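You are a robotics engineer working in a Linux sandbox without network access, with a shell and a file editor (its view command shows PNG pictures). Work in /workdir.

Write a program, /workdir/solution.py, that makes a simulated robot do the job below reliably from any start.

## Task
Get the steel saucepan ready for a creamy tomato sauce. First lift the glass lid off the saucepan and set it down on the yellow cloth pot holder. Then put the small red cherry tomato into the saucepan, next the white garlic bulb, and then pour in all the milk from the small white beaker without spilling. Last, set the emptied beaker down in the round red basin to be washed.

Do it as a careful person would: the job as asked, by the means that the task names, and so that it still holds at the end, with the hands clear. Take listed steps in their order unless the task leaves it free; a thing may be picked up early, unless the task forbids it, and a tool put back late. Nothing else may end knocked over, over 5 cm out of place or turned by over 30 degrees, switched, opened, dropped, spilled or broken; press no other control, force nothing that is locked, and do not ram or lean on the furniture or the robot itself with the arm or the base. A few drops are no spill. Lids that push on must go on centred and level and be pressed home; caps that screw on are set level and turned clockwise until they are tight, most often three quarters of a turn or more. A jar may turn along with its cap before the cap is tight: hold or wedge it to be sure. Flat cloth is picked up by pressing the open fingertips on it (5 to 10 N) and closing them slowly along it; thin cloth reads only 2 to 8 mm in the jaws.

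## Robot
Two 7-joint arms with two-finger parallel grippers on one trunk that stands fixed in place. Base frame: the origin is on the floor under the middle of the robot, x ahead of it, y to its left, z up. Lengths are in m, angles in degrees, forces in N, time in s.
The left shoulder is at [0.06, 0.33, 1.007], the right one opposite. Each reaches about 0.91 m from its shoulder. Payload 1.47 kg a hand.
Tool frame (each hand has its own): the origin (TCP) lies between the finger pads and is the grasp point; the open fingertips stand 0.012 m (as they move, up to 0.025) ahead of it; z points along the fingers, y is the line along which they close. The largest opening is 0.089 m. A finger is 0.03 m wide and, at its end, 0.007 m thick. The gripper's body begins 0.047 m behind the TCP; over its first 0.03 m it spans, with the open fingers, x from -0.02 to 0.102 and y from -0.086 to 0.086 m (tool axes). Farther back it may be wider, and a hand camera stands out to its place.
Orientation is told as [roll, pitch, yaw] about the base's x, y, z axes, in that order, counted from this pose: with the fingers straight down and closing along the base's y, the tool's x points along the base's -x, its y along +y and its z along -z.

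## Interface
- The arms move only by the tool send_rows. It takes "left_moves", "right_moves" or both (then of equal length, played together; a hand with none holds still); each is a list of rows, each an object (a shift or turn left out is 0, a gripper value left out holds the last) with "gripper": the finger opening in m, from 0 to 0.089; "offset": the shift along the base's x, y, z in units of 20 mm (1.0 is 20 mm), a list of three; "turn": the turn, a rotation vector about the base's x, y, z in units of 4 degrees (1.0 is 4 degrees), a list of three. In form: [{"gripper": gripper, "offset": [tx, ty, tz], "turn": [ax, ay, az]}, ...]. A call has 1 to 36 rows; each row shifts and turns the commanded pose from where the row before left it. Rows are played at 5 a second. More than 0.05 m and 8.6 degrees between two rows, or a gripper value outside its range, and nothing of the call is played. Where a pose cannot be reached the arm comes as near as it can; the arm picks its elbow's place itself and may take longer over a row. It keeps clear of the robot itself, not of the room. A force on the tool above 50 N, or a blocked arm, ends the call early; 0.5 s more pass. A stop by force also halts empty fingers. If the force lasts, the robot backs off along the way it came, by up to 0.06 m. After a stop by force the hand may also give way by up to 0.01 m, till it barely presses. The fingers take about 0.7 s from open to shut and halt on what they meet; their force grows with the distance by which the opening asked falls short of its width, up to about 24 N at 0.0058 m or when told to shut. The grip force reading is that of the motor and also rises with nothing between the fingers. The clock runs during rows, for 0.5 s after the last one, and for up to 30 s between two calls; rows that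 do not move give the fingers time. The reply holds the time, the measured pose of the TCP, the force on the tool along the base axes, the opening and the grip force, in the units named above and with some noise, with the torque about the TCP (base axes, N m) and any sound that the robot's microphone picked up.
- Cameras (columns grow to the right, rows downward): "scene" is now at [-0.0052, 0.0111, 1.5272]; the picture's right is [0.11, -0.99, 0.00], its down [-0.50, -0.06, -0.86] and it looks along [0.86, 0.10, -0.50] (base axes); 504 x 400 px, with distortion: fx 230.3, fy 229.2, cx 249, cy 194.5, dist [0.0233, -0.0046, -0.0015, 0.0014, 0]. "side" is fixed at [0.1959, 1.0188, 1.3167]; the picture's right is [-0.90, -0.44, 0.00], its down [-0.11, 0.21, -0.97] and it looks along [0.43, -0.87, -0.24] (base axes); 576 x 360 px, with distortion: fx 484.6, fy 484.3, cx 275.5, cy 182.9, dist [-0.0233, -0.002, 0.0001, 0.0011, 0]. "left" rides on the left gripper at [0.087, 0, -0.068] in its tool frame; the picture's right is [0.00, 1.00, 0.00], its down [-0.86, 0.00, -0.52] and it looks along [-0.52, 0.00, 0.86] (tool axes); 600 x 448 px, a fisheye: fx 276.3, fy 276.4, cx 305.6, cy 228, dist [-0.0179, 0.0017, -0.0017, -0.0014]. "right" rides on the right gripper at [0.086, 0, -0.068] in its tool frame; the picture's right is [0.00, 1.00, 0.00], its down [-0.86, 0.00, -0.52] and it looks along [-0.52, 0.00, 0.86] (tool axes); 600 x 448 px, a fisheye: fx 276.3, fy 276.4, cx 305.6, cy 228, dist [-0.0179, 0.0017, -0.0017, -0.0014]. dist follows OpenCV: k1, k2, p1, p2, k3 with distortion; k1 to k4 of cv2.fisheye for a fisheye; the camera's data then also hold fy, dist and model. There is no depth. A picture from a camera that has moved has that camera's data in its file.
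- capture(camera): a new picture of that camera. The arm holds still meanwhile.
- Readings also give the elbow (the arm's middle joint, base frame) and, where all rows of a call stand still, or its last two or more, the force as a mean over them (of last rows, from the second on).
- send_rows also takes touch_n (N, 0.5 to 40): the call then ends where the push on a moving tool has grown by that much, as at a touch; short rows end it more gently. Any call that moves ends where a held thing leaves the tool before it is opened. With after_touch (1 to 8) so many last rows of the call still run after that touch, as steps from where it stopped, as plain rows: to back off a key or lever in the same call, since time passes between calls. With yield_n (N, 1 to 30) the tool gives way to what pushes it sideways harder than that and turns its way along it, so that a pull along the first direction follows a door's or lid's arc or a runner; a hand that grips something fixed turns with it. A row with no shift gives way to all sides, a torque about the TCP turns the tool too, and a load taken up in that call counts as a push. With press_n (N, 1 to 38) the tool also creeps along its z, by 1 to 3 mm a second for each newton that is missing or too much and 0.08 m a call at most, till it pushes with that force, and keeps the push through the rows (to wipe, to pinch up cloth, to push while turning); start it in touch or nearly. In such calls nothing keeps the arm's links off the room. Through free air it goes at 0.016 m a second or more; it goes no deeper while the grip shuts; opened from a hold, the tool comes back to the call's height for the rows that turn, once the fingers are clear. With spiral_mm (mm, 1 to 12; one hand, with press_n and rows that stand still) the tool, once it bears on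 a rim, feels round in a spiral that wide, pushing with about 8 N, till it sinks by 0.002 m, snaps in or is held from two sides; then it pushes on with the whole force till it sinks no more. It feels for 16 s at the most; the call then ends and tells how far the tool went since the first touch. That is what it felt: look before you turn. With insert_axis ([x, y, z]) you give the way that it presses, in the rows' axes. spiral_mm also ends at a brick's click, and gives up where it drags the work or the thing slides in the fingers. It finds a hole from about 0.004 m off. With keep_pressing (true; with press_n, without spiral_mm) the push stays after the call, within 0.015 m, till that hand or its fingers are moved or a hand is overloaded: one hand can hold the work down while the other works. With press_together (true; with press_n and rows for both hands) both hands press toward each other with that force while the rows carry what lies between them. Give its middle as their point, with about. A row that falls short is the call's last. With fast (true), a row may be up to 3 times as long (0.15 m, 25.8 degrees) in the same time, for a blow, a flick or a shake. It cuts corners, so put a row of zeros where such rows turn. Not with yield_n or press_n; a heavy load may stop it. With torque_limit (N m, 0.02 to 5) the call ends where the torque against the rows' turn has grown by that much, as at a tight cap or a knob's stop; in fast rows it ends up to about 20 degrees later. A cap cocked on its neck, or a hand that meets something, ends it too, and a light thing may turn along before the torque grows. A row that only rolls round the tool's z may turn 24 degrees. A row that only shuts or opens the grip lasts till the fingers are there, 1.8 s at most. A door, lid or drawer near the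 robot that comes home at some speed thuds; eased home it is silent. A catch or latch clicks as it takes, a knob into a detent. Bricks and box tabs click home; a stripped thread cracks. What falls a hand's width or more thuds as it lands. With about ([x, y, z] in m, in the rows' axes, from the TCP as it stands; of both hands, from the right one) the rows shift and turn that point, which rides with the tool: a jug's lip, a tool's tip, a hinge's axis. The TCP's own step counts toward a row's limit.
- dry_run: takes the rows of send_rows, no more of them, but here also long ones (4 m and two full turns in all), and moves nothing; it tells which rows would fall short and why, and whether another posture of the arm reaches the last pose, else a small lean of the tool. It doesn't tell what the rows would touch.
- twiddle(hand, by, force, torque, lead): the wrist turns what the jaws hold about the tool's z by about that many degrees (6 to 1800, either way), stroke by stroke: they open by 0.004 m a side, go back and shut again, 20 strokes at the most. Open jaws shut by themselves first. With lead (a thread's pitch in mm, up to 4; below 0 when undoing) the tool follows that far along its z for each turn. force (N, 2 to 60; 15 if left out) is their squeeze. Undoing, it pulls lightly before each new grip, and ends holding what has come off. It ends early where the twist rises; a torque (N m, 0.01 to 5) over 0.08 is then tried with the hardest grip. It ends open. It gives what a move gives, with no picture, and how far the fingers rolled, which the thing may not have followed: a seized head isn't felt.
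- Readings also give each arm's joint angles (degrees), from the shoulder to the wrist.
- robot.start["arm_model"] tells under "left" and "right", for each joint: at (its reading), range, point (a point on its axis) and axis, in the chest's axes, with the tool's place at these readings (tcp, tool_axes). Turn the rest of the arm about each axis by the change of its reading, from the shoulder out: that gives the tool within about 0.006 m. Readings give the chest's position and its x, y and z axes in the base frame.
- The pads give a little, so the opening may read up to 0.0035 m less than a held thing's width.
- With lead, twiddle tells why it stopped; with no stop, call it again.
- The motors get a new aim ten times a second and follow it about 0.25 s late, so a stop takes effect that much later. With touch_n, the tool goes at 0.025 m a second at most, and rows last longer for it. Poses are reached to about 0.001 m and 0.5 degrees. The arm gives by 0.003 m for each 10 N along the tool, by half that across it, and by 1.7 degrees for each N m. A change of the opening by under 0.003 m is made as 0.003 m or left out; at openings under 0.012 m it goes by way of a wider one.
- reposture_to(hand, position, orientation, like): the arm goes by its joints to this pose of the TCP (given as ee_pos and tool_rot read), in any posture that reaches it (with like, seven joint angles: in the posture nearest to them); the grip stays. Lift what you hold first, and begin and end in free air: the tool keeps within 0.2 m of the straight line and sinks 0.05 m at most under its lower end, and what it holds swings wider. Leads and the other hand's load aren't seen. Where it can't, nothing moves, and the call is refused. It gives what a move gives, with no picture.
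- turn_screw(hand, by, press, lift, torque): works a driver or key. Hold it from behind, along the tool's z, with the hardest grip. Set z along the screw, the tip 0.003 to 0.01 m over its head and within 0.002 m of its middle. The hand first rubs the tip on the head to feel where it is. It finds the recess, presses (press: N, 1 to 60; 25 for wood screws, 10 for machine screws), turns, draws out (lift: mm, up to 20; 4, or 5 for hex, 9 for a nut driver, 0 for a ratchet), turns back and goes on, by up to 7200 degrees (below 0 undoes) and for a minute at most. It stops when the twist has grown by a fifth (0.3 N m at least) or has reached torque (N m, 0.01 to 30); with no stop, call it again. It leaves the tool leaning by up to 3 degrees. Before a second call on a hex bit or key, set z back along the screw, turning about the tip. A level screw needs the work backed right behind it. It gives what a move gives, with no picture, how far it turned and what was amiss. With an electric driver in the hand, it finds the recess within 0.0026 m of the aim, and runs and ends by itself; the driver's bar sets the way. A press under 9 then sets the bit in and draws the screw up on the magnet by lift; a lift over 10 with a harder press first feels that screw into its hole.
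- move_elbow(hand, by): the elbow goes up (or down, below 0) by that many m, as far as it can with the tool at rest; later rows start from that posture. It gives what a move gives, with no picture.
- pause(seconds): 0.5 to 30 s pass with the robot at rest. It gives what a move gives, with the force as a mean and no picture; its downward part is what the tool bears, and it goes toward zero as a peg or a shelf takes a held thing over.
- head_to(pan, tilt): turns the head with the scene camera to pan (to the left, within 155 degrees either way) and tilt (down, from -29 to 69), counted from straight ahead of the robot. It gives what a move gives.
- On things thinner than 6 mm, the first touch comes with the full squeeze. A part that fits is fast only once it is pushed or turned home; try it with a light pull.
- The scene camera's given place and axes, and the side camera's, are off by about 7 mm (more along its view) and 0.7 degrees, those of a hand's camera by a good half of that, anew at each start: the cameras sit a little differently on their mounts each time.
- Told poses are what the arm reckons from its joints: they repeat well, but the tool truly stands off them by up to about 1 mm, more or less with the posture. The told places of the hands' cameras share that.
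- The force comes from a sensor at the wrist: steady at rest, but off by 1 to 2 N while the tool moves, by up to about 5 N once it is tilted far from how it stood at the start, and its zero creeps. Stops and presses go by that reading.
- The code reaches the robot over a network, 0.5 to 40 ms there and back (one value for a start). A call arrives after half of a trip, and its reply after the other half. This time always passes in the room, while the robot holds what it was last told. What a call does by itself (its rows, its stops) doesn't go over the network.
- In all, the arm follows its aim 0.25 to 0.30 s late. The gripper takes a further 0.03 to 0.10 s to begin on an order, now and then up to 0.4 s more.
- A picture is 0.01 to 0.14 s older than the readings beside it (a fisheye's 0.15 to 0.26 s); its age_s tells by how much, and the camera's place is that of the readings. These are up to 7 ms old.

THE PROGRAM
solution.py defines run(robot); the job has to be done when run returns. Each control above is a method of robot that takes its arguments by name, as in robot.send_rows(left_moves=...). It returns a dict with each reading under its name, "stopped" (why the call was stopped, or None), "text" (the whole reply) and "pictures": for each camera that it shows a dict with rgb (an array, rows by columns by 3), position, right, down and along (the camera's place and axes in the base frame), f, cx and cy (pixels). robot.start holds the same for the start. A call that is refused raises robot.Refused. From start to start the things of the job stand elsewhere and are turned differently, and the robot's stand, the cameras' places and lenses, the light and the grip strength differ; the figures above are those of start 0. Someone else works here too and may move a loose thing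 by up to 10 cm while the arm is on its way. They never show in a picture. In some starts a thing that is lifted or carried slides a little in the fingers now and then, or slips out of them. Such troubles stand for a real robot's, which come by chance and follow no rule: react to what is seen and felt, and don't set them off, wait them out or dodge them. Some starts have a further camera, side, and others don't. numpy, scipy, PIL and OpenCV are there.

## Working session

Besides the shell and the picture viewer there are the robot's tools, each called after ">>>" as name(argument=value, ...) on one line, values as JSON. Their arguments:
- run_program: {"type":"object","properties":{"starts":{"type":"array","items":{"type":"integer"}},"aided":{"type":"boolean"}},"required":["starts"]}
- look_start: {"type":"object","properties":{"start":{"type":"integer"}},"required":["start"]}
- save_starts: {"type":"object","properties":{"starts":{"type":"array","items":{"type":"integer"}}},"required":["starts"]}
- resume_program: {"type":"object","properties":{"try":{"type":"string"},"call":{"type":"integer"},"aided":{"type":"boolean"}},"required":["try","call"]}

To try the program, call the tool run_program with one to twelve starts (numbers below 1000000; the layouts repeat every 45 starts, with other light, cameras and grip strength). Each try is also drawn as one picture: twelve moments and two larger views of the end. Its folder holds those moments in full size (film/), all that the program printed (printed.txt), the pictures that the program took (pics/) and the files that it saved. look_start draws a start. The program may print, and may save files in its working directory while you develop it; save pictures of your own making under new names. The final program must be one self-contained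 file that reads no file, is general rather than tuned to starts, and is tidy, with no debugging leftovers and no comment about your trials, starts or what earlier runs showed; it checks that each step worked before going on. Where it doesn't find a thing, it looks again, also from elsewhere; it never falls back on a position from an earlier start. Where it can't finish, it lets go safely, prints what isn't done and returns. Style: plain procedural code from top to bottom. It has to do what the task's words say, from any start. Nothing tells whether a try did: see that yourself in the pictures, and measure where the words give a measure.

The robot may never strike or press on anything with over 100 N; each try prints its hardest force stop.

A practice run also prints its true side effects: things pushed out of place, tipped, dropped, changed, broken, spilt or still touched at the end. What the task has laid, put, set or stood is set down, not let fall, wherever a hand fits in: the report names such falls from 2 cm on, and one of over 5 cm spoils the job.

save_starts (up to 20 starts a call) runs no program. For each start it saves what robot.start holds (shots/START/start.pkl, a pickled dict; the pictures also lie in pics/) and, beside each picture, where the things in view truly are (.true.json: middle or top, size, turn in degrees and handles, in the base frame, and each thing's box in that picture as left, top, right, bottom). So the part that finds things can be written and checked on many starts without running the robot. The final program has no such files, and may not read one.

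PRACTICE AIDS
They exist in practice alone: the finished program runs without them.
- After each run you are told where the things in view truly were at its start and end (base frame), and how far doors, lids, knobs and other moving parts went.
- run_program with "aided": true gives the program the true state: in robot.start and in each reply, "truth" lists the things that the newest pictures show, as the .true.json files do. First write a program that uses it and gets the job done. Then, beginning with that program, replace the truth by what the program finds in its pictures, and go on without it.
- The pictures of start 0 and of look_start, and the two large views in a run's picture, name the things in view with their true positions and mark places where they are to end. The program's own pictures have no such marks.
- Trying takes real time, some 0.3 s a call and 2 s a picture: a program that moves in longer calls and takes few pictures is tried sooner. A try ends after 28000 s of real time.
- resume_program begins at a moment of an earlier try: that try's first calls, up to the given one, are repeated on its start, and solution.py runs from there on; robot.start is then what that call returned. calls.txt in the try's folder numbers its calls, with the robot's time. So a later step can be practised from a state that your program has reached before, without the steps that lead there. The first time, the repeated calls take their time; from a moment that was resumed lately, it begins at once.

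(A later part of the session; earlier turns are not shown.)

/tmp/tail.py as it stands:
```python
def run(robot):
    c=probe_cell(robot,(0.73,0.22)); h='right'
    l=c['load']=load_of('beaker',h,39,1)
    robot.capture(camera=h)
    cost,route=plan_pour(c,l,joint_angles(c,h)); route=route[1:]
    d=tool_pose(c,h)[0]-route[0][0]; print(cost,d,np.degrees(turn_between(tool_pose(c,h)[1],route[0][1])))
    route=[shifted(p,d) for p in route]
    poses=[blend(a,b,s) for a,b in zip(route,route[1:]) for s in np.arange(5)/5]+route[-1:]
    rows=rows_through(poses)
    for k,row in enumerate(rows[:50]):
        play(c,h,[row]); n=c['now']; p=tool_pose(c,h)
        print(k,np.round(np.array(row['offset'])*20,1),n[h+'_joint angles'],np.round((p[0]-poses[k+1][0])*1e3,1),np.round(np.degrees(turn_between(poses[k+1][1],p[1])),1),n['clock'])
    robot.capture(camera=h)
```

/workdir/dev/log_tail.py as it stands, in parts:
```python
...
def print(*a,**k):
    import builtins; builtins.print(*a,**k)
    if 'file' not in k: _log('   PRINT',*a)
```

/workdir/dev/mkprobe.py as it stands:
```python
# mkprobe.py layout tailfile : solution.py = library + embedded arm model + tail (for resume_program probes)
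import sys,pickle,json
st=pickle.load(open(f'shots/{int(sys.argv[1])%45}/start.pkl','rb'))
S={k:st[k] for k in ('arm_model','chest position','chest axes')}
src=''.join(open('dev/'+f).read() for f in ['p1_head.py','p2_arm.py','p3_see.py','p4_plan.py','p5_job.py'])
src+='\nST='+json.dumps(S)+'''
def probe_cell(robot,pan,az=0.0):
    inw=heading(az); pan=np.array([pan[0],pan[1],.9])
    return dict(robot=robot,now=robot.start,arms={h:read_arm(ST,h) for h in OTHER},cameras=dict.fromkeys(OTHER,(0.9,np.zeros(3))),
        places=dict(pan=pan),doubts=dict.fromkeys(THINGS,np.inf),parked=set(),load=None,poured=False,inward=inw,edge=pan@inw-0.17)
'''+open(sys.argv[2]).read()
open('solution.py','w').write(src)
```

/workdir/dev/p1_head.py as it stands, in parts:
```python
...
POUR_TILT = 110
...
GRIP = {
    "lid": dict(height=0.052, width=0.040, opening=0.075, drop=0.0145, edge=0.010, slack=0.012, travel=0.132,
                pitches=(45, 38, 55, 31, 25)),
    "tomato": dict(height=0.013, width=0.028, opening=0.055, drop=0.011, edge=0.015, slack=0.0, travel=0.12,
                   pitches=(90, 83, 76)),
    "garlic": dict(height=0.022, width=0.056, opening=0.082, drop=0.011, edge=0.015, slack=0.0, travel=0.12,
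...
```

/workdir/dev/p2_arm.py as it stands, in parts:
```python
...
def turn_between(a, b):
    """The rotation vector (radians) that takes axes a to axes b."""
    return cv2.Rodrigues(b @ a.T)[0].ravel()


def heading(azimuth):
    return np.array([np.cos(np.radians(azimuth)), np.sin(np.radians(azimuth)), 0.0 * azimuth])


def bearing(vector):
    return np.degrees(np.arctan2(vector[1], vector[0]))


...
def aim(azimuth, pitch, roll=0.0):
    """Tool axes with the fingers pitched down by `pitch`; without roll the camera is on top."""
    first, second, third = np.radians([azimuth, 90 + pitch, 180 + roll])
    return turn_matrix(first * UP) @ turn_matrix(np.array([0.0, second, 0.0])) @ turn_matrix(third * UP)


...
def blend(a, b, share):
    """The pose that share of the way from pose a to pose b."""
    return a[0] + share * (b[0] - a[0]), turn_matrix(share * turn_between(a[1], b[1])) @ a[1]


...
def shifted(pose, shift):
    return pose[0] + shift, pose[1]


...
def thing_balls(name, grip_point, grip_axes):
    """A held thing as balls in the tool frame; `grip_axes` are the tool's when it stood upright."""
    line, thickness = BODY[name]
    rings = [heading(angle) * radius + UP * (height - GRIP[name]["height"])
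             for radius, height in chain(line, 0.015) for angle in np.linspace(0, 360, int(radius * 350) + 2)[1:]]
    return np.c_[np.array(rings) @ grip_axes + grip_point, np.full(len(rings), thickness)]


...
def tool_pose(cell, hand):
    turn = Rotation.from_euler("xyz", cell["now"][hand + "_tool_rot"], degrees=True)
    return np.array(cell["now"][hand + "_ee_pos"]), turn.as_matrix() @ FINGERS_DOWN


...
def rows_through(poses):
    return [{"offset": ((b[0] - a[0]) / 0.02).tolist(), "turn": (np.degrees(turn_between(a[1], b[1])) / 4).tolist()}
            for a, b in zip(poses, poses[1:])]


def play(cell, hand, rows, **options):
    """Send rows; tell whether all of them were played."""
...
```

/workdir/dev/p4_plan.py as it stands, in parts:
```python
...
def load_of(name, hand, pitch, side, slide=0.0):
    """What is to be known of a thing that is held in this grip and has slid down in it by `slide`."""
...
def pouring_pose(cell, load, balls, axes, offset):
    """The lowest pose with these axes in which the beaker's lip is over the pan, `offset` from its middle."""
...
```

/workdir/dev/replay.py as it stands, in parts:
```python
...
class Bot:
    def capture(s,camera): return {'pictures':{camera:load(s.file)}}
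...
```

>>> resume_program(try="018_start4506", call=126, aided=true)

```text
start 4506: the program crashed; ended at 289 s after 0 calls; force stops 0; side effects: milk jug is still touched; picture: runs/021_start4506/film.png
truly, at the start (base frame, m): saucepan lid middle [0.73, 0.22, 1.015], turned 0.0 degrees; yellow pot holder middle [0.769, -0.305, 0.905], its own corners [[0.847, -0.382, 0.903], [0.847, -0.381, 0.909], [0.662, -0.309, 0.909], [0.661, -0.313, 0.903]], 58% lying open; cherry tomato middle [0.602, -0.204, 0.914], turned 103.0 degrees; saucepan middle [0.73, 0.303, 0.949], turned 90.0 degrees; garlic bulb middle [0.627, -0.092, 0.926], turned 159.0 degrees; milk jug middle [0.614, 0.046, 0.943], turned 14.0 degrees; enamel basin middle [0.821, -0.057, 0.936], turned -93.0 degrees
truly, at the end (base frame, m): saucepan lid middle [0.77, -0.303, 0.939], turned 4.0 degrees; yellow pot holder middle [0.769, -0.305, 0.905], its own corners [[0.847, -0.382, 0.903], [0.847, -0.381, 0.909], [0.662, -0.309, 0.909], [0.661, -0.313, 0.903]], 58% lying open; cherry tomato middle [0.783, 0.214, 0.919], turned -112.0 degrees; saucepan middle [0.73, 0.303, 0.949], turned 90.0 degrees; garlic bulb middle [0.728, 0.22, 0.931], turned -174.0 degrees; milk jug middle [0.725, 0.165, 1.071], turned 40.0 degrees; enamel basin middle [0.821, -0.057, 0.936], turned -93.0 degrees; cooking oil bottle middle [1.0, 0.38, 1.015], turned -60.0 degrees
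truly, parts that move: cooker front left knob turns from 0 (shut) to 160 (open) degrees: 0 at the start, 0 to 0 on the way, 0 at the end; cooker back left knob turns from 0 (shut) to 160 (open) degrees: 0 at the start, 0 to 0 on the way, 0 at the end; microwave start button slides from 0 (shut) to 2 (open) mm: -0 at the start, -0 to -0 on the way, -0 at the end; microwave stop button slides from 0 (shut) to 2 (open) mm: -0 at the start, -0 to -0 on the way, -0 at the end; microwave door turns from 0 (shut) to 100 (open) degrees: 0 at the start, 0 to 0 on the way, 0 at the end; bread bin lid turns from 0 (shut) to 78 (open) degrees: -0 at the start, -0 to -0 on the way, -0 at the end; cooker back right knob turns from 0 (shut) to 160 (open) degrees: 0 at the start, 0 to 0 on the way, 0 at the end
~~~~~~^^^^^^^^^^^^^^^
  File "<frozen runpy>", line 294, in run_path
  File "<frozen runpy>", line 98, in _run_module_code
  File "<frozen runpy>", line 88, in _run_code
  File "solution.py", line 1208, in <module>
    ST={"arm_model": {"left": {"at": [-46.39, -20.62, 1.9, 84.16, 0.76, 116.55, 135.81], "range": [[-175.0, 175.0], [-116.0, 118.0], [-175.0, 175.0], [-3.0, 181.0], [-175.0, 175.0], [-95.0, 178.0], [-175.0, 175.0]], "point": [[0.06, 0.33, 0.0], [0.06, 0.33, 0.0], [-0.0112, 0.2553, 0.2742], [0.0239, 0.2896, 0.2927], [0.2195, 0.4789, 0.5147], [0.2195, 0.4789, 0.5147], [0.2738, 0.5318, 0.4175]], "axis": [[0.0, 0.0, -1.0], [-0.724, 0.6898, 0.0], [0.243, 0.255, -0.9359], [-0.7022, 0.7119, 0.0117], [-0.6411, -0.625, -0.4455], [-0.698, 0.7161, -0.0002], [0.0011, 0.0014, 1.0]], "slides": [false, false, false, false, false, false, false], "tcp": [0.2737, 0.5316, 0.2677], "tool_axes": [[-1.0, -0.0013, 0.0011], [-0.0013, 1.0, -0.0014], [-0.0011, -0.0014, -1.0]]}, "right": {"at":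 [46.19, -15.48, -4.76, 70.86, -1.55, 124.58, -139.32], "range": [[-175.0, 175.0], [-116.0, 118.0], [-175.0, 175.0], [-3.0, 181.0], [-175.0, 175.0], [-95.0, 178.0], [-175.0, 175.0]], "point": [[0.06, -0.33, 0.0], [0.06, -0.33, 0.0], [0.0059, -0.3864, 0.2824], [0.0439, -0.3531, 0.2963], [0.2257, -0.1993, 0.5544], [0.2257, -0.1993, 0.5544], [0.2833, -0.1497, 0.4574]], "axis": [[0.0, 0.0, 1.0], [-0.7217, 0.6922, 0.0], [-0.1847, -0.1926, 0.9637], [-0.6638, 0.7476, 0.0222], [0.6241, 0.5374, 0.5672], [-0.6524, 0.7579, -0.0001], [-0.0002, -0.0003, -1.0]], "slides": [false, false, false, false, false, false, false], "tcp": [0.2833, -0.1498, 0.3076], "tool_axes": [[-1.0, -0.0008, 0.0002], [-0.0008, 1.0, -0.0003], [-0.0002, -0.0003, -1.0]]}}, "chest position": [0.0001, 0.0, 1.007], "chest axes": [[1.0, 0.0, 0.0], [0.0, 1.0, 0.0], [0.0, 0.0, 1.0]]}
                                                                                                                                                                                                                                                                                                                                                                                                                                                                                                                                                                                                            ^^^^^
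NameError: name 'false' is not defined. Did you mean: 'False'?
```

```bash
cd /workdir && sed -i "s/json.dumps(S)/repr(json.loads(json.dumps(S)))/" dev/mkprobe.py && python3 dev/mkprobe.py 6 /tmp/tail.py && python3 -c "import solution"
```

```text
(no output)
```

>>> resume_program(try="018_start4506", call=126, aided=true)

```text
start 4506: the program ran to its end; ended at 335 s after 52 calls; force stops 0; side effects: milk jug is still touched; garlic does not stay where it was left; picture: runs/022_start4506/film.png
truly, at the start (base frame, m): saucepan lid middle [0.73, 0.22, 1.015], turned 0.0 degrees; yellow pot holder middle [0.769, -0.305, 0.905], its own corners [[0.847, -0.382, 0.903], [0.847, -0.381, 0.909], [0.662, -0.309, 0.909], [0.661, -0.313, 0.903]], 58% lying open; cherry tomato middle [0.602, -0.204, 0.914], turned 103.0 degrees; saucepan middle [0.73, 0.303, 0.949], turned 90.0 degrees; garlic bulb middle [0.627, -0.092, 0.926], turned 159.0 degrees; milk jug middle [0.614, 0.046, 0.943], turned 14.0 degrees; enamel basin middle [0.821, -0.057, 0.936], turned -93.0 degrees
truly, at the end (base frame, m): saucepan lid middle [0.77, -0.303, 0.939], turned 4.0 degrees; yellow pot holder middle [0.769, -0.305, 0.905], its own corners [[0.847, -0.382, 0.903], [0.847, -0.381, 0.909], [0.662, -0.309, 0.909], [0.661, -0.313, 0.903]], 58% lying open; cherry tomato middle [0.783, 0.214, 0.919], turned -112.0 degrees; saucepan middle [0.73, 0.303, 0.949], turned 90.0 degrees; garlic bulb middle [0.727, 0.218, 0.933], turned -174.0 degrees; milk jug middle [0.717, 0.169, 1.047], turned 11.0 degrees; enamel basin middle [0.821, -0.057, 0.936], turned -93.0 degrees; cooking oil bottle middle [1.0, 0.38, 1.015], turned -60.0 degrees
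 -4.2] 314.1
27 [ 0.6  0.2 -0.3] [36.6, 60.3, 8.1, 23.1, -13.7, 57.4, 42.8] [-10.5  -9.8  -4.1] [-27.   -3.2  -3. ] 314.9
28 [ 0.6  0.2 -0.3] [36.4, 60.2, 8.2, 23.1, -13.1, 57.9, 43.9] [-11.9 -10.9  -4.1] [-27.2  -2.8  -2.4] 315.8
29 [ 0.6  0.2 -0.3] [36.5, 60.3, 8.2, 23.1, -13.1, 57.9, 43.9] [-12.4 -11.1  -3.7] [-28.3  -3.7  -1.2] 316.6
30 [ 0.7 -0.  -1. ] [36.5, 61.6, 8.3, 20.7, -12.4, 59.4, 45.1] [-14.1 -12.   -4.8] [-28.4  -2.9  -0.7] 317.5
31 [ 0.7 -0.  -1. ] [36.5, 61.5, 8.3, 20.7, -12.4, 59.4, 45.1] [-14.8 -12.   -3.7] [-29.5  -3.8   0.5] 318.3
32 [ 0.7 -0.  -1. ] [36.3, 61.6, 8.3, 20.6, -11.6, 59.6, 46.4] [-15.6 -12.7  -4.5] [-29.5  -3.3   1. ] 319.2
33 [ 0.7 -0.  -1. ] [36.3, 61.6, 8.3, 20.6, -11.6, 59.6, 46.4] [-16.1 -12.8  -3.4] [-30.6  -4.3   2.2] 320.0
34 [ 0.7 -0.  -1. ] [36.0, 59.7, 7.3, 24.2, -9.8, 58.2, 47.6] [-17.1 -13.6  -4. ] [-30.6  -3.7   2.7] 320.8
35 [ 0.7 -0.2 -0.8] [36.0, 62.0, 7.7, 20.0, -9.2, 60.0, 48.3] [-17.4 -13.6  -3.6] [-30.4  -3.6   3.3] 322.0
36 [ 0.7 -0.2 -0.8] [36.0, 62.0, 7.7, 20.1, -9.2, 59.9, 48.3] [-18.  -13.4  -3.3] [-31.5  -4.5   4.6] 322.8
37 [ 0.7 -0.2 -0.8] [35.2, 57.2, 6.8, 29.1, -7.1, 55.9, 49.7] [-19.1 -14.5  -3.4] [-31.2  -4.1   5.1] 324.0
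38 [ 0.7 -0.2 -0.8] [35.7, 61.8, 6.7, 20.3, -6.0, 60.5, 50.0] [-20.3 -14.6  -3. ] [-31.3  -3.6   5.9] 325.0
39 [ 0.7 -0.2 -0.8] [35.7, 61.9, 6.7, 20.3, -6.0, 60.4, 50.0] [-21.  -14.5  -2.8] [-32.4  -4.5   7.2] 325.8
40 [ 0.8 -0.3 -1.3] [35.9, 59.0, 3.6, 25.8, -2.2, 58.0, 51.0] [-21.6 -14.7  -3.9] [-32.3  -4.1   7.5] 326.8
41 [ 0.8 -0.3 -1.3] [35.7, 60.3, 3.5, 23.4, -1.4, 59.3, 52.0] [-22.  -15.9  -2.8] [-32.4  -3.8   8. ] 327.8
42 [ 0.8 -0.3 -1.3] [35.7, 60.4, 3.5, 23.3, -1.4, 59.4, 52.0] [-23.  -15.4  -2.2] [-33.4  -4.8   9.4] 328.5
43 [ 0.8 -0.3 -1.3] [35.0, 58.9, 4.8, 26.2, -1.2, 58.4, 53.0] [-24.3 -15.9  -3.3] [-33.1  -4.1  10.2] 329.5
44 [ 0.8 -0.3 -1.3] [35.0, 60.6, 4.5, 23.1, -0.2, 59.9, 54.2] [-24.1 -16.7  -2.8] [-33.   -4.   10.5] 330.4
45 [ 0.8 -0.5 -1.5] [35.0, 60.6, 4.5, 23.2, -0.2, 59.8, 54.2] [-24.8 -16.   -1.5] [-34.   -5.   11.8] 331.2
46 [ 0.8 -0.5 -1.5] [34.5, 59.4, 4.6, 25.5, 0.9, 58.9, 54.8] [-25.8 -16.3  -1.5] [-33.8  -4.6  12.7] 332.1
47 [ 0.8 -0.5 -1.5] [34.3, 60.1, 4.8, 24.4, 1.5, 59.7, 56.2] [-26.3 -16.6  -2.3] [-33.7  -4.3  13. ] 333.0
48 [ 0.8 -0.5 -1.5] [34.0, 61.6, 5.2, 21.9, 2.2, 60.9, 57.3] [-26.6 -17.2  -1.9] [-33.3  -3.9  13.7] 333.9
49 [ 0.8 -0.5 -1.5] [34.0, 61.6, 5.2, 21.9, 2.1, 60.9, 57.3] [-27.5 -16.7  -0.8] [-34.3  -4.9  14.9] 334.7
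```

```bash
cd /workdir && cat runs/022_start4506/printed.txt | head -32
```

```text
2.6257417208103893 [ 0.04905567 -0.05738235 -0.00025463] [12.05742625  9.68285744 17.2929535 ]
0 [ 0.3  1.2 -0.1] [29.5, 44.1, 16.0, 57.5, -37.2, 33.7, 26.1] [-0.4  0.7  0.3] [-12.4  -9.1 -17. ] 291.1
1 [ 0.3  1.2 -0.1] [29.8, 44.6, 15.8, 56.4, -36.6, 34.6, 27.4] [-0.2  0.5 -0.4] [-12.9  -8.6 -17. ] 292.0
2 [ 0.3  1.2 -0.1] [30.1, 45.3, 16.0, 55.0, -35.7, 35.9, 28.0] [-0.1  0.3 -0.7] [-13.4  -8.1 -16.7] 292.8
3 [ 0.3  1.2 -0.1] [30.3, 46.0, 16.1, 53.3, -34.8, 37.3, 28.5] [-0.3  0.   0.4] [-14.   -7.5 -16.4] 293.6
4 [ 0.3  1.2 -0.1] [30.7, 46.6, 15.8, 52.3, -34.4, 38.0, 30.1] [-0.1 -0.5 -0.7] [-14.4  -7.1 -16.5] 294.3
5 [0.2 0.9 0.3] [31.1, 47.6, 16.0, 49.9, -33.3, 39.9, 30.7] [ 0.1 -0.3  0.8] [-14.8  -6.2 -16.4] 295.1
6 [0.2 0.9 0.3] [31.5, 48.6, 16.2, 47.9, -32.6, 41.4, 31.3] [-0.1  0.1 -0.1] [-15.4  -5.7 -16.1] 295.9
7 [0.2 0.9 0.3] [31.9, 49.5, 16.2, 45.7, -31.7, 42.9, 32.1] [-0.1  0.6  0.5] [-15.7  -5.  -15.9] 296.7
8 [0.2 0.9 0.3] [32.1, 50.2, 16.1, 44.5, -31.1, 43.8, 33.3] [ 0.4 -0.2 -0.6] [-16.1  -4.5 -15.8] 297.6
9 [0.2 0.9 0.3] [32.6, 51.5, 16.2, 41.7, -30.3, 45.6, 34.0] [0.5 0.  0.6] [-16.4  -3.8 -15.6] 298.4
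10 [ 0.3  0.7 -0.2] [32.9, 52.1, 16.0, 40.4, -29.7, 46.4, 35.2] [0.2 0.3 0.2] [-16.7  -3.4 -15.5] 299.1
11 [ 0.3  0.7 -0.2] [33.4, 53.6, 16.1, 37.4, -28.9, 48.2, 35.8] [ 0.1  0.6 -0.4] [-17.2  -2.8 -15.1] 299.9
12 [ 0.3  0.7 -0.2] [33.8, 55.0, 16.2, 34.7, -28.1, 50.0, 36.3] [-0.2  0.3 -0.2] [-17.7  -2.2 -14.6] 300.7
13 [ 0.3  0.7 -0.2] [35.2, 59.0, 16.0, 27.1, -27.0, 53.6, 36.0] [ 0.9  0.5 -0.1] [-18.   -1.6 -14.4] 301.5
14 [ 0.3  0.7 -0.2] [36.5, 62.1, 15.2, 20.9, -25.4, 56.6, 35.9] [-0.9  0.6 -0.3] [-18.4  -1.1 -13.9] 302.6
15 [0.4 0.5 0.4] [37.2, 64.7, 15.5, 16.1, -25.5, 58.5, 35.7] [-0.9 -0.9 -1.1] [-19.   -1.6 -13.1] 303.3
16 [0.4 0.5 0.4] [36.6, 60.3, 11.7, 23.7, -21.4, 55.7, 37.7] [-2.8 -1.8 -1.5] [-19.6  -1.  -12.8] 304.4
17 [0.4 0.5 0.4] [36.6, 60.4, 11.8, 23.7, -21.4, 55.8, 37.7] [-3.2 -2.3 -2.3] [-20.8  -1.8 -11.6] 305.2
18 [0.4 0.5 0.4] [36.7, 61.7, 11.8, 21.0, -20.3, 57.3, 38.4] [-4.2 -3.8 -2.8] [-20.7  -1.1 -11.1] 306.3
19 [0.4 0.5 0.4] [36.8, 61.8, 11.9, 20.9, -20.3, 57.3, 38.4] [-4.6 -4.3 -3.1] [-21.8  -1.9  -9.8] 307.3
20 [ 0.5  0.3 -0.5] [36.8, 60.3, 9.6, 23.5, -17.6, 56.4, 39.6] [-5.4 -5.4 -3.7] [-22.1  -1.5  -9.4] 308.2
21 [ 0.5  0.3 -0.5] [36.8, 60.3, 9.6, 23.4, -17.6, 56.4, 39.6] [-5.9 -5.6 -3.4] [-23.3  -2.3  -8.2] 309.0
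22 [ 0.5  0.3 -0.5] [36.7, 60.4, 9.7, 23.1, -17.0, 56.9, 40.6] [-7.2 -6.7 -3.7] [-23.5  -1.9  -7.6] 310.1
23 [ 0.5  0.3 -0.5] [36.7, 60.4, 9.7, 23.1, -17.0, 56.9, 40.6] [-7.7 -7.1 -3.2] [-24.7  -2.7  -6.4] 310.9
24 [ 0.5  0.3 -0.5] [37.2, 63.3, 8.6, 17.6, -14.7, 59.5, 41.1] [-8.9 -8.3 -3.6] [-24.4  -2.   -5.9] 312.4
25 [ 0.6  0.2 -0.3] [37.2, 63.4, 8.6, 17.6, -14.7, 59.5, 41.1] [-9.4 -8.3 -3.9] [-25.5  -2.9  -4.7] 313.1
26 [ 0.6  0.2 -0.3] [36.6, 60.3, 8.1, 23.2, -13.6, 57.4, 42.8] [-9.8 -9.8 -4.2] [-25.8  -2.4  -4.2] 314.1
27 [ 0.6  0.2 -0.3] [36.6, 60.3, 8.1, 23.1, -13.7, 57.4, 42.8] [-10.5  -9.8  -4.1] [-27.   -3.2  -3. ] 314.9
28 [ 0.6  0.2 -0.3] [36.4, 60.2, 8.2, 23.1, -13.1, 57.9, 43.9] [-11.9 -10.9  -4.1] [-27.2  -2.8  -2.4] 315.8
29 [ 0.6  0.2 -0.3] [36.5, 60.3, 8.2, 23.1, -13.1, 57.9, 43.9] [-12.4 -11.1  -3.7] [-28.3  -3.7  -1.2] 316.6
30 [ 0.7 -0.  -1. ] [36.5, 61.6, 8.3, 20.7, -12.4, 59.4, 45.1] [-14.1 -12.   -4.8] [-28.4  -2.9  -0.7] 317.5
```

```bash
cd /workdir && cat > /tmp/route.py <<'E'
def same_route(c,l,h):
    tcp,ax=tool_pose(c,h); way=bearing(ax[:,2]); pan=c['places']['pan']
    pitches=l['pitch'],min(l['pitch'],64-l['pitch'])
    s,co=np.sin(np.radians(pitches)),np.cos(np.radians(pitches))
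    full=np.degrees(np.arccos((np.cos(np.radians(POUR_TILT))-s.prod())/co.prod()))
    balls=np.vstack([l['balls'],thing_balls('beaker',l['point']-GRIP['beaker']['slack']*l['upright'],aim(0,l['pitch']))])
    best=None
    for sense in (1,-1):
        for short in (0,.015,.03):
            rt=[pouring_pose(c,l,balls,aim(way,p,sense*r),-short*heading(way)) for p,r in zip(np.linspace(*pitches,16),np.linspace(10,full,16))]
            e=np.linalg.norm(rt[0][0]-tcp)+np.linalg.norm(turn_between(ax,rt[0][1]))*.1
            if best is None or e<best[0]: best=e,rt,sense,short
    print('route',best[0],best[2:],way)
    return [shifted(p,tcp-best[1][0][0]) for p in best[1]]
E
cat /tmp/route.py - > /tmp/tail.py <<'E'
def run(robot):
    c=probe_cell(robot,(0.73,0.22)); h='right'
    l=c['load']=load_of('beaker',h,39,1)
    route=same_route(c,l,h)
    poses=[blend(a,b,s) for a,b in zip(route,route[1:]) for s in np.arange(5)/5]+route[-1:]
    rows=rows_through(poses)
    for k,row in enumerate(rows[:42]):
        play(c,h,[row]); n=c['now']; p=tool_pose(c,h)
        print(k,np.round(np.array(row['offset'])*20,1),n[h+'_joint angles'],np.round((p[0]-poses[k+1][0])*1e3,1),np.round(np.degrees(turn_between(poses[k+1][1],p[1])),1),n['clock'])
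    robot.capture(camera=h)
E
python3 dev/mkprobe.py 6 /tmp/tail.py && python3 -c "import solution"
```

```text
(no output)
```

>>> resume_program(try="018_start4506", call=126, aided=true)

```text
start 4506: the program ran to its end; ended at 323 s after 43 calls; force stops 0; side effects: spilled 4 ml or g; milk jug is still touched; something was spilt; picture: runs/023_start4506/film.png
truly, at the start (base frame, m): saucepan lid middle [0.73, 0.22, 1.015], turned 0.0 degrees; yellow pot holder middle [0.769, -0.305, 0.905], its own corners [[0.847, -0.382, 0.903], [0.847, -0.381, 0.909], [0.662, -0.309, 0.909], [0.661, -0.313, 0.903]], 58% lying open; cherry tomato middle [0.602, -0.204, 0.914], turned 103.0 degrees; saucepan middle [0.73, 0.303, 0.949], turned 90.0 degrees; garlic bulb middle [0.627, -0.092, 0.926], turned 159.0 degrees; milk jug middle [0.614, 0.046, 0.943], turned 14.0 degrees; enamel basin middle [0.821, -0.057, 0.936], turned -93.0 degrees
truly, at the end (base frame, m): saucepan lid middle [0.77, -0.303, 0.939], turned 4.0 degrees; yellow pot holder middle [0.769, -0.305, 0.905], its own corners [[0.847, -0.382, 0.903], [0.847, -0.381, 0.909], [0.662, -0.309, 0.909], [0.661, -0.313, 0.903]], 58% lying open; cherry tomato middle [0.693, 0.169, 0.921], turned 98.0 degrees; saucepan middle [0.73, 0.303, 0.949], turned 90.0 degrees; garlic bulb middle [0.739, 0.231, 0.936], turned -177.0 degrees; milk jug middle [0.754, 0.177, 1.064], turned 72.0 degrees; enamel basin middle [0.821, -0.057, 0.936], turned -93.0 degrees; cooking oil bottle middle [1.0, 0.38, 1.015], turned -60.0 degrees
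 0.1] 303.5
18 [0.6 0.3 0.4] [27.3, 47.2, 19.3, 54.6, -44.4, 31.2, -7.7] [0.5 0.6 0.1] [-0.1  0.5  0.1] 304.3
19 [0.6 0.3 0.4] [27.1, 46.9, 19.1, 55.4, -45.1, 30.1, -8.4] [-0.   0.4 -0.1] [ 0.3  0.2 -0. ] 305.1
20 [ 0.4  0.4 -0.5] [27.1, 47.0, 19.3, 55.3, -45.3, 30.3, -10.1] [-0.3  0.1 -0.1] [ 0.1  0.4 -0.1] 305.9
21 [ 0.4  0.4 -0.5] [27.2, 47.1, 19.0, 55.4, -46.1, 29.8, -11.4] [ 0.2 -0.2 -0.3] [ 0.   0.1 -0.2] 306.6
22 [ 0.4  0.4 -0.5] [27.0, 47.2, 19.4, 55.3, -46.3, 29.9, -13.4] [-0.4 -0.2  0.2] [-0.1  0.3 -0.1] 307.4
23 [ 0.4  0.4 -0.5] [26.7, 47.5, 19.8, 55.0, -46.5, 29.6, -15.5] [ 0.7 -0.5  0.3] [-0.   0.3  0.3] 308.2
24 [ 0.4  0.4 -0.5] [26.7, 47.7, 19.9, 54.9, -46.8, 29.3, -16.9] [ 0.8 -0.3 -0.3] [0.2 0.4 0.1] 309.0
25 [ 0.3  0.5 -0.3] [27.0, 47.8, 19.6, 54.7, -47.4, 29.6, -18.1] [-0.1  0.2 -0.3] [-0.1  0.4 -0.1] 309.8
26 [ 0.3  0.5 -0.3] [27.1, 47.7, 19.3, 55.2, -48.3, 29.0, -19.0] [-0.2 -0.3 -0.3] [-0.2  0.1 -0.2] 310.5
27 [ 0.3  0.5 -0.3] [26.9, 48.1, 19.9, 54.5, -48.2, 29.3, -21.5] [ 0.9 -0.8  0.4] [-0.2  0.3 -0. ] 311.5
28 [ 0.3  0.5 -0.3] [26.8, 48.3, 20.0, 54.4, -48.5, 29.1, -23.2] [ 0.4 -0.  -0.1] [-0.3  0.4  0.1] 312.3
29 [ 0.3  0.5 -0.3] [26.6, 48.3, 20.2, 54.6, -48.8, 28.7, -24.7] [ 0.9 -0.9  0.3] [0.1 0.4 0. ] 313.1
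30 [ 0.1  0.7 -1. ] [26.7, 48.1, 19.8, 55.2, -49.8, 28.1, -25.5] [-0.6 -0.4 -0.1] [-0.   0.1  0. ] 313.8
31 [ 0.1  0.7 -1. ] [26.8, 48.7, 20.0, 54.5, -50.0, 28.3, -27.4] [ 0.7 -0.2 -0.4] [-0.1  0.3  0. ] 314.6
32 [ 0.1  0.7 -1. ] [27.0, 48.6, 19.7, 54.8, -50.8, 27.8, -28.4] [0.2 0.5 0.1] [-0.1  0.  -0. ] 315.5
33 [ 0.1  0.7 -1. ] [26.9, 48.8, 19.9, 54.7, -51.1, 27.9, -30.1] [ 0.5 -0.2  0.1] [-0.3  0.3 -0. ] 316.3
34 [ 0.1  0.7 -1. ] [26.8, 48.9, 20.0, 54.8, -51.3, 27.4, -31.4] [ 0.2  0.1 -0.4] [ 0.2  0.5 -0.1] 317.1
35 [-0.   0.7 -0.8] [26.9, 49.1, 20.1, 54.4, -51.7, 27.7, -33.2] [0.5 0.2 0.7] [-0.1  0.5 -0.1] 317.8
36 [-0.   0.7 -0.8] [26.9, 49.2, 20.0, 54.5, -52.4, 27.2, -34.7] [0.4 0.3 0.4] [-0.3  0.2  0.1] 318.6
37 [-0.   0.7 -0.8] [27.1, 49.2, 19.7, 54.7, -53.0, 27.0, -35.5] [ 0.3 -0.1 -0.4] [-0.1  0.3 -0.1] 319.4
38 [-0.   0.7 -0.8] [26.8, 49.2, 19.9, 55.2, -53.4, 26.3, -36.9] [ 0.2 -0.4 -0.2] [0.1 0.3 0.1] 320.2
39 [-0.   0.7 -0.8] [27.3, 49.4, 19.6, 54.6, -54.0, 26.9, -38.3] [0.1 0.3 0.5] [-0.3  0.3 -0.3] 320.9
40 [-0.2  0.8 -1.3] [27.0, 49.4, 19.8, 55.2, -54.4, 26.1, -39.7] [ 0.3 -0.9  0.2] [ 0.1  0.4 -0.1] 321.7
41 [-0.2  0.8 -1.3] [27.1, 49.6, 19.7, 55.0, -54.9, 26.1, -41.1] [ 0.1 -0.2 -0.1] [-0.1  0.4 -0. ] 322.5
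```

```bash
cd /workdir && cat runs/023_start4506/printed.txt
```

```text
route 0.0021098839898760035 (-1, 0.03) 24.37569862929025
0 [ 1.3  0.  -0.1] [29.1, 43.7, 16.1, 58.5, -38.3, 32.6, 23.6] [-0.5  0.4  0.2] [ 0.1  0.3 -0.1] 290.2
1 [ 1.3  0.  -0.1] [28.7, 43.8, 16.3, 58.6, -38.6, 32.1, 21.9] [-0.3 -0.2 -0.5] [0.3 0.3 0.1] 291.0
2 [ 1.3  0.  -0.1] [28.8, 44.2, 16.4, 58.0, -39.1, 32.4, 19.9] [-0.3  0.3 -0.3] [-0.1  0.3  0.1] 291.7
3 [ 1.3  0.  -0.1] [28.6, 44.5, 16.7, 57.6, -39.3, 32.3, 18.1] [0.1 0.4 0.2] [0.1 0.2 0.2] 292.5
4 [ 1.3  0.  -0.1] [28.5, 44.8, 16.9, 57.4, -39.6, 32.1, 16.2] [ 0.4  0.3 -0.1] [-0.1  0.2  0.2] 293.3
5 [0.9 0.  0.3] [28.3, 44.8, 17.2, 57.4, -39.9, 31.9, 14.8] [-0.3  0.3  0.1] [0.3 0.5 0.1] 294.1
6 [0.9 0.  0.3] [28.4, 44.9, 16.9, 57.4, -40.6, 31.7, 13.6] [-0.2  0.5 -0.3] [ 0.1  0.1 -0.2] 294.8
7 [0.9 0.  0.3] [28.3, 45.2, 17.2, 56.8, -40.8, 31.9, 11.4] [0.2 0.1 0.2] [-0.   0.2 -0. ] 295.6
8 [0.9 0.  0.3] [28.1, 45.3, 17.5, 56.9, -41.1, 31.7, 9.8] [-0.3  0.3 -0.3] [ 0.1  0.3 -0.1] 296.4
9 [0.9 0.  0.3] [27.8, 45.6, 17.9, 56.4, -41.1, 31.8, 7.7] [0.4 0.1 0.5] [0.2 0.5 0. ] 297.2
10 [ 0.7  0.1 -0.2] [27.9, 45.4, 17.6, 56.9, -42.0, 31.2, 6.8] [-0.5  0.3 -0.4] [ 0.1  0.1 -0.1] 298.0
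11 [ 0.7  0.1 -0.2] [27.7, 45.8, 18.0, 56.5, -42.1, 31.1, 4.8] [0.3 0.2 0.1] [ 0.2  0.3 -0. ] 298.7
12 [ 0.7  0.1 -0.2] [27.6, 45.9, 18.1, 56.4, -42.5, 31.1, 3.0] [-0.2  0.4 -0.7] [-0.   0.3  0. ] 299.5
13 [ 0.7  0.1 -0.2] [27.4, 46.3, 18.6, 56.0, -42.7, 31.0, 0.7] [0.4 0.1 0.2] [-0.   0.3  0.3] 300.3
14 [ 0.7  0.1 -0.2] [27.2, 46.2, 18.6, 56.3, -43.1, 30.5, -0.5] [ 0.1 -0.2 -0.1] [0.2 0.3 0.1] 301.1
15 [0.6 0.3 0.4] [27.3, 46.2, 18.5, 56.4, -43.7, 30.4, -1.9] [ 0.1 -0.4 -0.6] [0.1 0.2 0. ] 301.9
16 [0.6 0.3 0.4] [27.3, 46.6, 18.7, 55.6, -43.9, 30.7, -3.8] [ 0.6 -0.2  0.1] [-0.   0.3 -0. ] 302.7
17 [0.6 0.3 0.4] [27.1, 46.6, 19.0, 55.8, -44.2, 30.4, -5.5] [-0.2 -0.2  0.6] [0.1 0.3 0.1] 303.5
18 [0.6 0.3 0.4] [27.3, 47.2, 19.3, 54.6, -44.4, 31.2, -7.7] [0.5 0.6 0.1] [-0.1  0.5  0.1] 304.3
19 [0.6 0.3 0.4] [27.1, 46.9, 19.1, 55.4, -45.1, 30.1, -8.4] [-0.   0.4 -0.1] [ 0.3  0.2 -0. ] 305.1
20 [ 0.4  0.4 -0.5] [27.1, 47.0, 19.3, 55.3, -45.3, 30.3, -10.1] [-0.3  0.1 -0.1] [ 0.1  0.4 -0.1] 305.9
21 [ 0.4  0.4 -0.5] [27.2, 47.1, 19.0, 55.4, -46.1, 29.8, -11.4] [ 0.2 -0.2 -0.3] [ 0.   0.1 -0.2] 306.6
22 [ 0.4  0.4 -0.5] [27.0, 47.2, 19.4, 55.3, -46.3, 29.9, -13.4] [-0.4 -0.2  0.2] [-0.1  0.3 -0.1] 307.4
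23 [ 0.4  0.4 -0.5] [26.7, 47.5, 19.8, 55.0, -46.5, 29.6, -15.5] [ 0.7 -0.5  0.3] [-0.   0.3  0.3] 308.2
24 [ 0.4  0.4 -0.5] [26.7, 47.7, 19.9, 54.9, -46.8, 29.3, -16.9] [ 0.8 -0.3 -0.3] [0.2 0.4 0.1] 309.0
25 [ 0.3  0.5 -0.3] [27.0, 47.8, 19.6, 54.7, -47.4, 29.6, -18.1] [-0.1  0.2 -0.3] [-0.1  0.4 -0.1] 309.8
26 [ 0.3  0.5 -0.3] [27.1, 47.7, 19.3, 55.2, -48.3, 29.0, -19.0] [-0.2 -0.3 -0.3] [-0.2  0.1 -0.2] 310.5
27 [ 0.3  0.5 -0.3] [26.9, 48.1, 19.9, 54.5, -48.2, 29.3, -21.5] [ 0.9 -0.8  0.4] [-0.2  0.3 -0. ] 311.5
28 [ 0.3  0.5 -0.3] [26.8, 48.3, 20.0, 54.4, -48.5, 29.1, -23.2] [ 0.4 -0.  -0.1] [-0.3  0.4  0.1] 312.3
29 [ 0.3  0.5 -0.3] [26.6, 48.3, 20.2, 54.6, -48.8, 28.7, -24.7] [ 0.9 -0.9  0.3] [0.1 0.4 0. ] 313.1
30 [ 0.1  0.7 -1. ] [26.7, 48.1, 19.8, 55.2, -49.8, 28.1, -25.5] [-0.6 -0.4 -0.1] [-0.   0.1  0. ] 313.8
31 [ 0.1  0.7 -1. ] [26.8, 48.7, 20.0, 54.5, -50.0, 28.3, -27.4] [ 0.7 -0.2 -0.4] [-0.1  0.3  0. ] 314.6
32 [ 0.1  0.7 -1. ] [27.0, 48.6, 19.7, 54.8, -50.8, 27.8, -28.4] [0.2 0.5 0.1] [-0.1  0.  -0. ] 315.5
33 [ 0.1  0.7 -1. ] [26.9, 48.8, 19.9, 54.7, -51.1, 27.9, -30.1] [ 0.5 -0.2  0.1] [-0.3  0.3 -0. ] 316.3
34 [ 0.1  0.7 -1. ] [26.8, 48.9, 20.0, 54.8, -51.3, 27.4, -31.4] [ 0.2  0.1 -0.4] [ 0.2  0.5 -0.1] 317.1
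35 [-0.   0.7 -0.8] [26.9, 49.1, 20.1, 54.4, -51.7, 27.7, -33.2] [0.5 0.2 0.7] [-0.1  0.5 -0.1] 317.8
36 [-0.   0.7 -0.8] [26.9, 49.2, 20.0, 54.5, -52.4, 27.2, -34.7] [0.4 0.3 0.4] [-0.3  0.2  0.1] 318.6
37 [-0.   0.7 -0.8] [27.1, 49.2, 19.7, 54.7, -53.0, 27.0, -35.5] [ 0.3 -0.1 -0.4] [-0.1  0.3 -0.1] 319.4
38 [-0.   0.7 -0.8] [26.8, 49.2, 19.9, 55.2, -53.4, 26.3, -36.9] [ 0.2 -0.4 -0.2] [0.1 0.3 0.1] 320.2
39 [-0.   0.7 -0.8] [27.3, 49.4, 19.6, 54.6, -54.0, 26.9, -38.3] [0.1 0.3 0.5] [-0.3  0.3 -0.3] 320.9
40 [-0.2  0.8 -1.3] [27.0, 49.4, 19.8, 55.2, -54.4, 26.1, -39.7] [ 0.3 -0.9  0.2] [ 0.1  0.4 -0.1] 321.7
41 [-0.2  0.8 -1.3] [27.1, 49.6, 19.7, 55.0, -54.9, 26.1, -41.1] [ 0.1 -0.2 -0.1] [-0.1  0.4 -0. ] 322.5
```

```bash
cd /workdir; cat /tmp/route.py - > /tmp/tail.py <<'E'
import time
def watch(c,h,n=12,show=False):
    R=[]
    for k in range(n):
        r=c['now']=c['robot'].pause(seconds=0.5+0.03*k)
        R.append(r[h+'_ee_pos']+r[h+'_tool_rot']+r[h+'_joint angles']+[r['clock']])
        if show: print(R[-1],r[h+'_force'],r[h+'_moment'])
    R=np.array(R); print('q',np.round(R[-1,6:13]),'sd pos',np.round(R[:,:3].std(0)*1e3,2),'sd q',np.round(R[:,6:13].std(0),2))
def run(robot):
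    c=probe_cell(robot,(0.73,0.22)); h='right'
    l=c['load']=load_of('beaker',h,39,1)
    route=same_route(c,l,h)
    poses=[blend(a,b,s) for a,b in zip(route,route[1:]) for s in np.arange(5)/5]+route[-1:]
    rows=rows_through(poses)
    watch(c,h,12,True)
    robot.capture(camera=h)
    play(c,h,rows[:15]); watch(c,h,12,True)
    robot.capture(camera=h)
    play(c,h,rows[15:30]); watch(c,h,12,True)
    robot.capture(camera=h)
E
python3 dev/mkprobe.py 6 /tmp/tail.py && python3 -c "import solution"
```

```text
(no output)
```

>>> resume_program(try="018_start4506", call=126, aided=true)

```text
start 4506: the program ran to its end; ended at 339 s after 41 calls; force stops 0; side effects: milk jug is still touched; cherry tomato does not stay where it was left; picture: runs/024_start4506/film.png
truly, at the start (base frame, m): saucepan lid middle [0.73, 0.22, 1.015], turned 0.0 degrees; yellow pot holder middle [0.769, -0.305, 0.905], its own corners [[0.847, -0.382, 0.903], [0.847, -0.381, 0.909], [0.662, -0.309, 0.909], [0.661, -0.313, 0.903]], 58% lying open; cherry tomato middle [0.602, -0.204, 0.914], turned 103.0 degrees; saucepan middle [0.73, 0.303, 0.949], turned 90.0 degrees; garlic bulb middle [0.627, -0.092, 0.926], turned 159.0 degrees; milk jug middle [0.614, 0.046, 0.943], turned 14.0 degrees; enamel basin middle [0.821, -0.057, 0.936], turned -93.0 degrees
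truly, at the end (base frame, m): saucepan lid middle [0.77, -0.303, 0.939], turned 4.0 degrees; yellow pot holder middle [0.769, -0.305, 0.905], its own corners [[0.847, -0.382, 0.903], [0.847, -0.381, 0.909], [0.662, -0.309, 0.909], [0.661, -0.313, 0.903]], 58% lying open; cherry tomato middle [0.766, 0.205, 0.919], turned -74.0 degrees; saucepan middle [0.73, 0.303, 0.949], turned 90.0 degrees; garlic bulb middle [0.718, 0.169, 0.933], turned 175.0 degrees; milk jug middle [0.752, 0.169, 1.073], turned 68.0 degrees; enamel basin middle [0.821, -0.057, 0.936], turned -93.0 degrees; cooking oil bottle middle [1.0, 0.38, 1.015], turned -60.0 degrees
315.1] [-0.6, 0.5, -2.5] [-0.01, -0.09, -0.09]
[0.7337, 0.1629, 1.0871, 39.9, 39.4, -103.0, 27.5, 46.2, 18.3, 56.2, -43.5, 30.7, -0.1, 316.3] [-0.6, 0.5, -2.6] [0.0, -0.1, -0.08]
[0.7337, 0.1629, 1.0871, 39.9, 39.4, -103.0, 27.5, 46.2, 18.3, 56.2, -43.5, 30.7, -0.1, 317.5] [-0.5, 0.5, -2.5] [-0.01, -0.08, -0.09]
[0.7337, 0.1629, 1.0871, 39.9, 39.4, -103.0, 27.5, 46.2, 18.3, 56.2, -43.5, 30.7, -0.1, 318.9] [-0.6, 0.6, -2.6] [-0.01, -0.09, -0.1]
[0.7337, 0.1629, 1.0871, 39.9, 39.4, -103.0, 27.5, 46.2, 18.3, 56.2, -43.5, 30.7, -0.1, 320.2] [-0.6, 0.4, -2.5] [0.0, -0.09, -0.08]
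[0.7337, 0.1629, 1.0871, 39.9, 39.4, -103.0, 27.5, 46.2, 18.3, 56.2, -43.5, 30.7, -0.1, 321.5] [-0.6, 0.6, -2.6] [0.0, -0.1, -0.1]
q [ 28.  46.  18.  56. -44.  31.  -0.] sd pos [0.04 0.   0.03] sd q [0. 0. 0. 0. 0. 0. 0.]
[0.7399, 0.1689, 1.0851, 53.9, 20.2, -79.7, 26.8, 48.2, 19.9, 54.9, -49.3, 28.5, -23.9, 326.1] [-0.5, 0.3, -2.6] [0.03, -0.11, -0.06]
[0.7399, 0.1688, 1.0852, 53.9, 20.2, -79.7, 26.8, 48.2, 19.9, 54.9, -49.3, 28.5, -23.9, 327.1] [-0.4, 0.4, -2.4] [0.02, -0.09, -0.07]
[0.7398, 0.1689, 1.0853, 53.9, 20.2, -79.7, 26.8, 48.2, 19.9, 54.9, -49.3, 28.5, -23.9, 328.2] [-0.5, 0.3, -2.1] [0.01, -0.08, -0.08]
[0.7398, 0.1688, 1.0852, 53.9, 20.2, -79.7, 26.8, 48.2, 19.9, 54.9, -49.3, 28.5, -23.9, 329.4] [-0.4, 0.4, -2.3] [0.02, -0.09, -0.07]
[0.7398, 0.1688, 1.0852, 53.9, 20.2, -79.7, 26.8, 48.2, 19.9, 54.9, -49.3, 28.5, -23.9, 330.5] [-0.4, 0.3, -2.3] [0.02, -0.09, -0.06]
[0.7398, 0.1688, 1.0853, 53.9, 20.2, -79.7, 26.8, 48.2, 19.9, 54.9, -49.3, 28.5, -23.9, 331.7] [-0.4, 0.3, -2.4] [0.03, -0.09, -0.05]
[0.7398, 0.1688, 1.0852, 53.9, 20.2, -79.7, 26.8, 48.2, 19.9, 54.9, -49.3, 28.5, -23.9, 332.9] [-0.5, 0.3, -2.3] [0.02, -0.1, -0.06]
[0.7399, 0.1688, 1.0852, 53.9, 20.2, -79.7, 26.8, 48.2, 19.9, 54.9, -49.3, 28.5, -23.9, 334.1] [-0.5, 0.4, -2.4] [0.01, -0.1, -0.08]
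[0.7398, 0.1688, 1.0852, 53.9, 20.2, -79.7, 26.8, 48.2, 19.9, 54.9, -49.3, 28.5, -23.9, 335.4] [-0.6, 0.3, -2.3] [0.02, -0.11, -0.07]
[0.7398, 0.1688, 1.0852, 53.9, 20.2, -79.7, 26.8, 48.2, 19.9, 54.9, -49.3, 28.5, -23.9, 336.7] [-0.5, 0.3, -2.4] [0.03, -0.12, -0.06]
[0.7398, 0.1688, 1.0852, 53.9, 20.2, -79.7, 26.8, 48.2, 19.9, 54.9, -49.3, 28.5, -23.9, 338.0] [-0.5, 0.4, -2.3] [0.02, -0.11, -0.07]
[0.7398, 0.1688, 1.0852, 53.9, 20.2, -79.7, 26.8, 48.2, 19.9, 54.9, -49.3, 28.5, -23.9, 339.3] [-0.5, 0.3, -2.3] [0.03, -0.11, -0.06]
q [ 27.  48.  20.  55. -49.  28. -24.] sd pos [0.04 0.04 0.05] sd q [0. 0. 0. 0. 0. 0. 0.]
```

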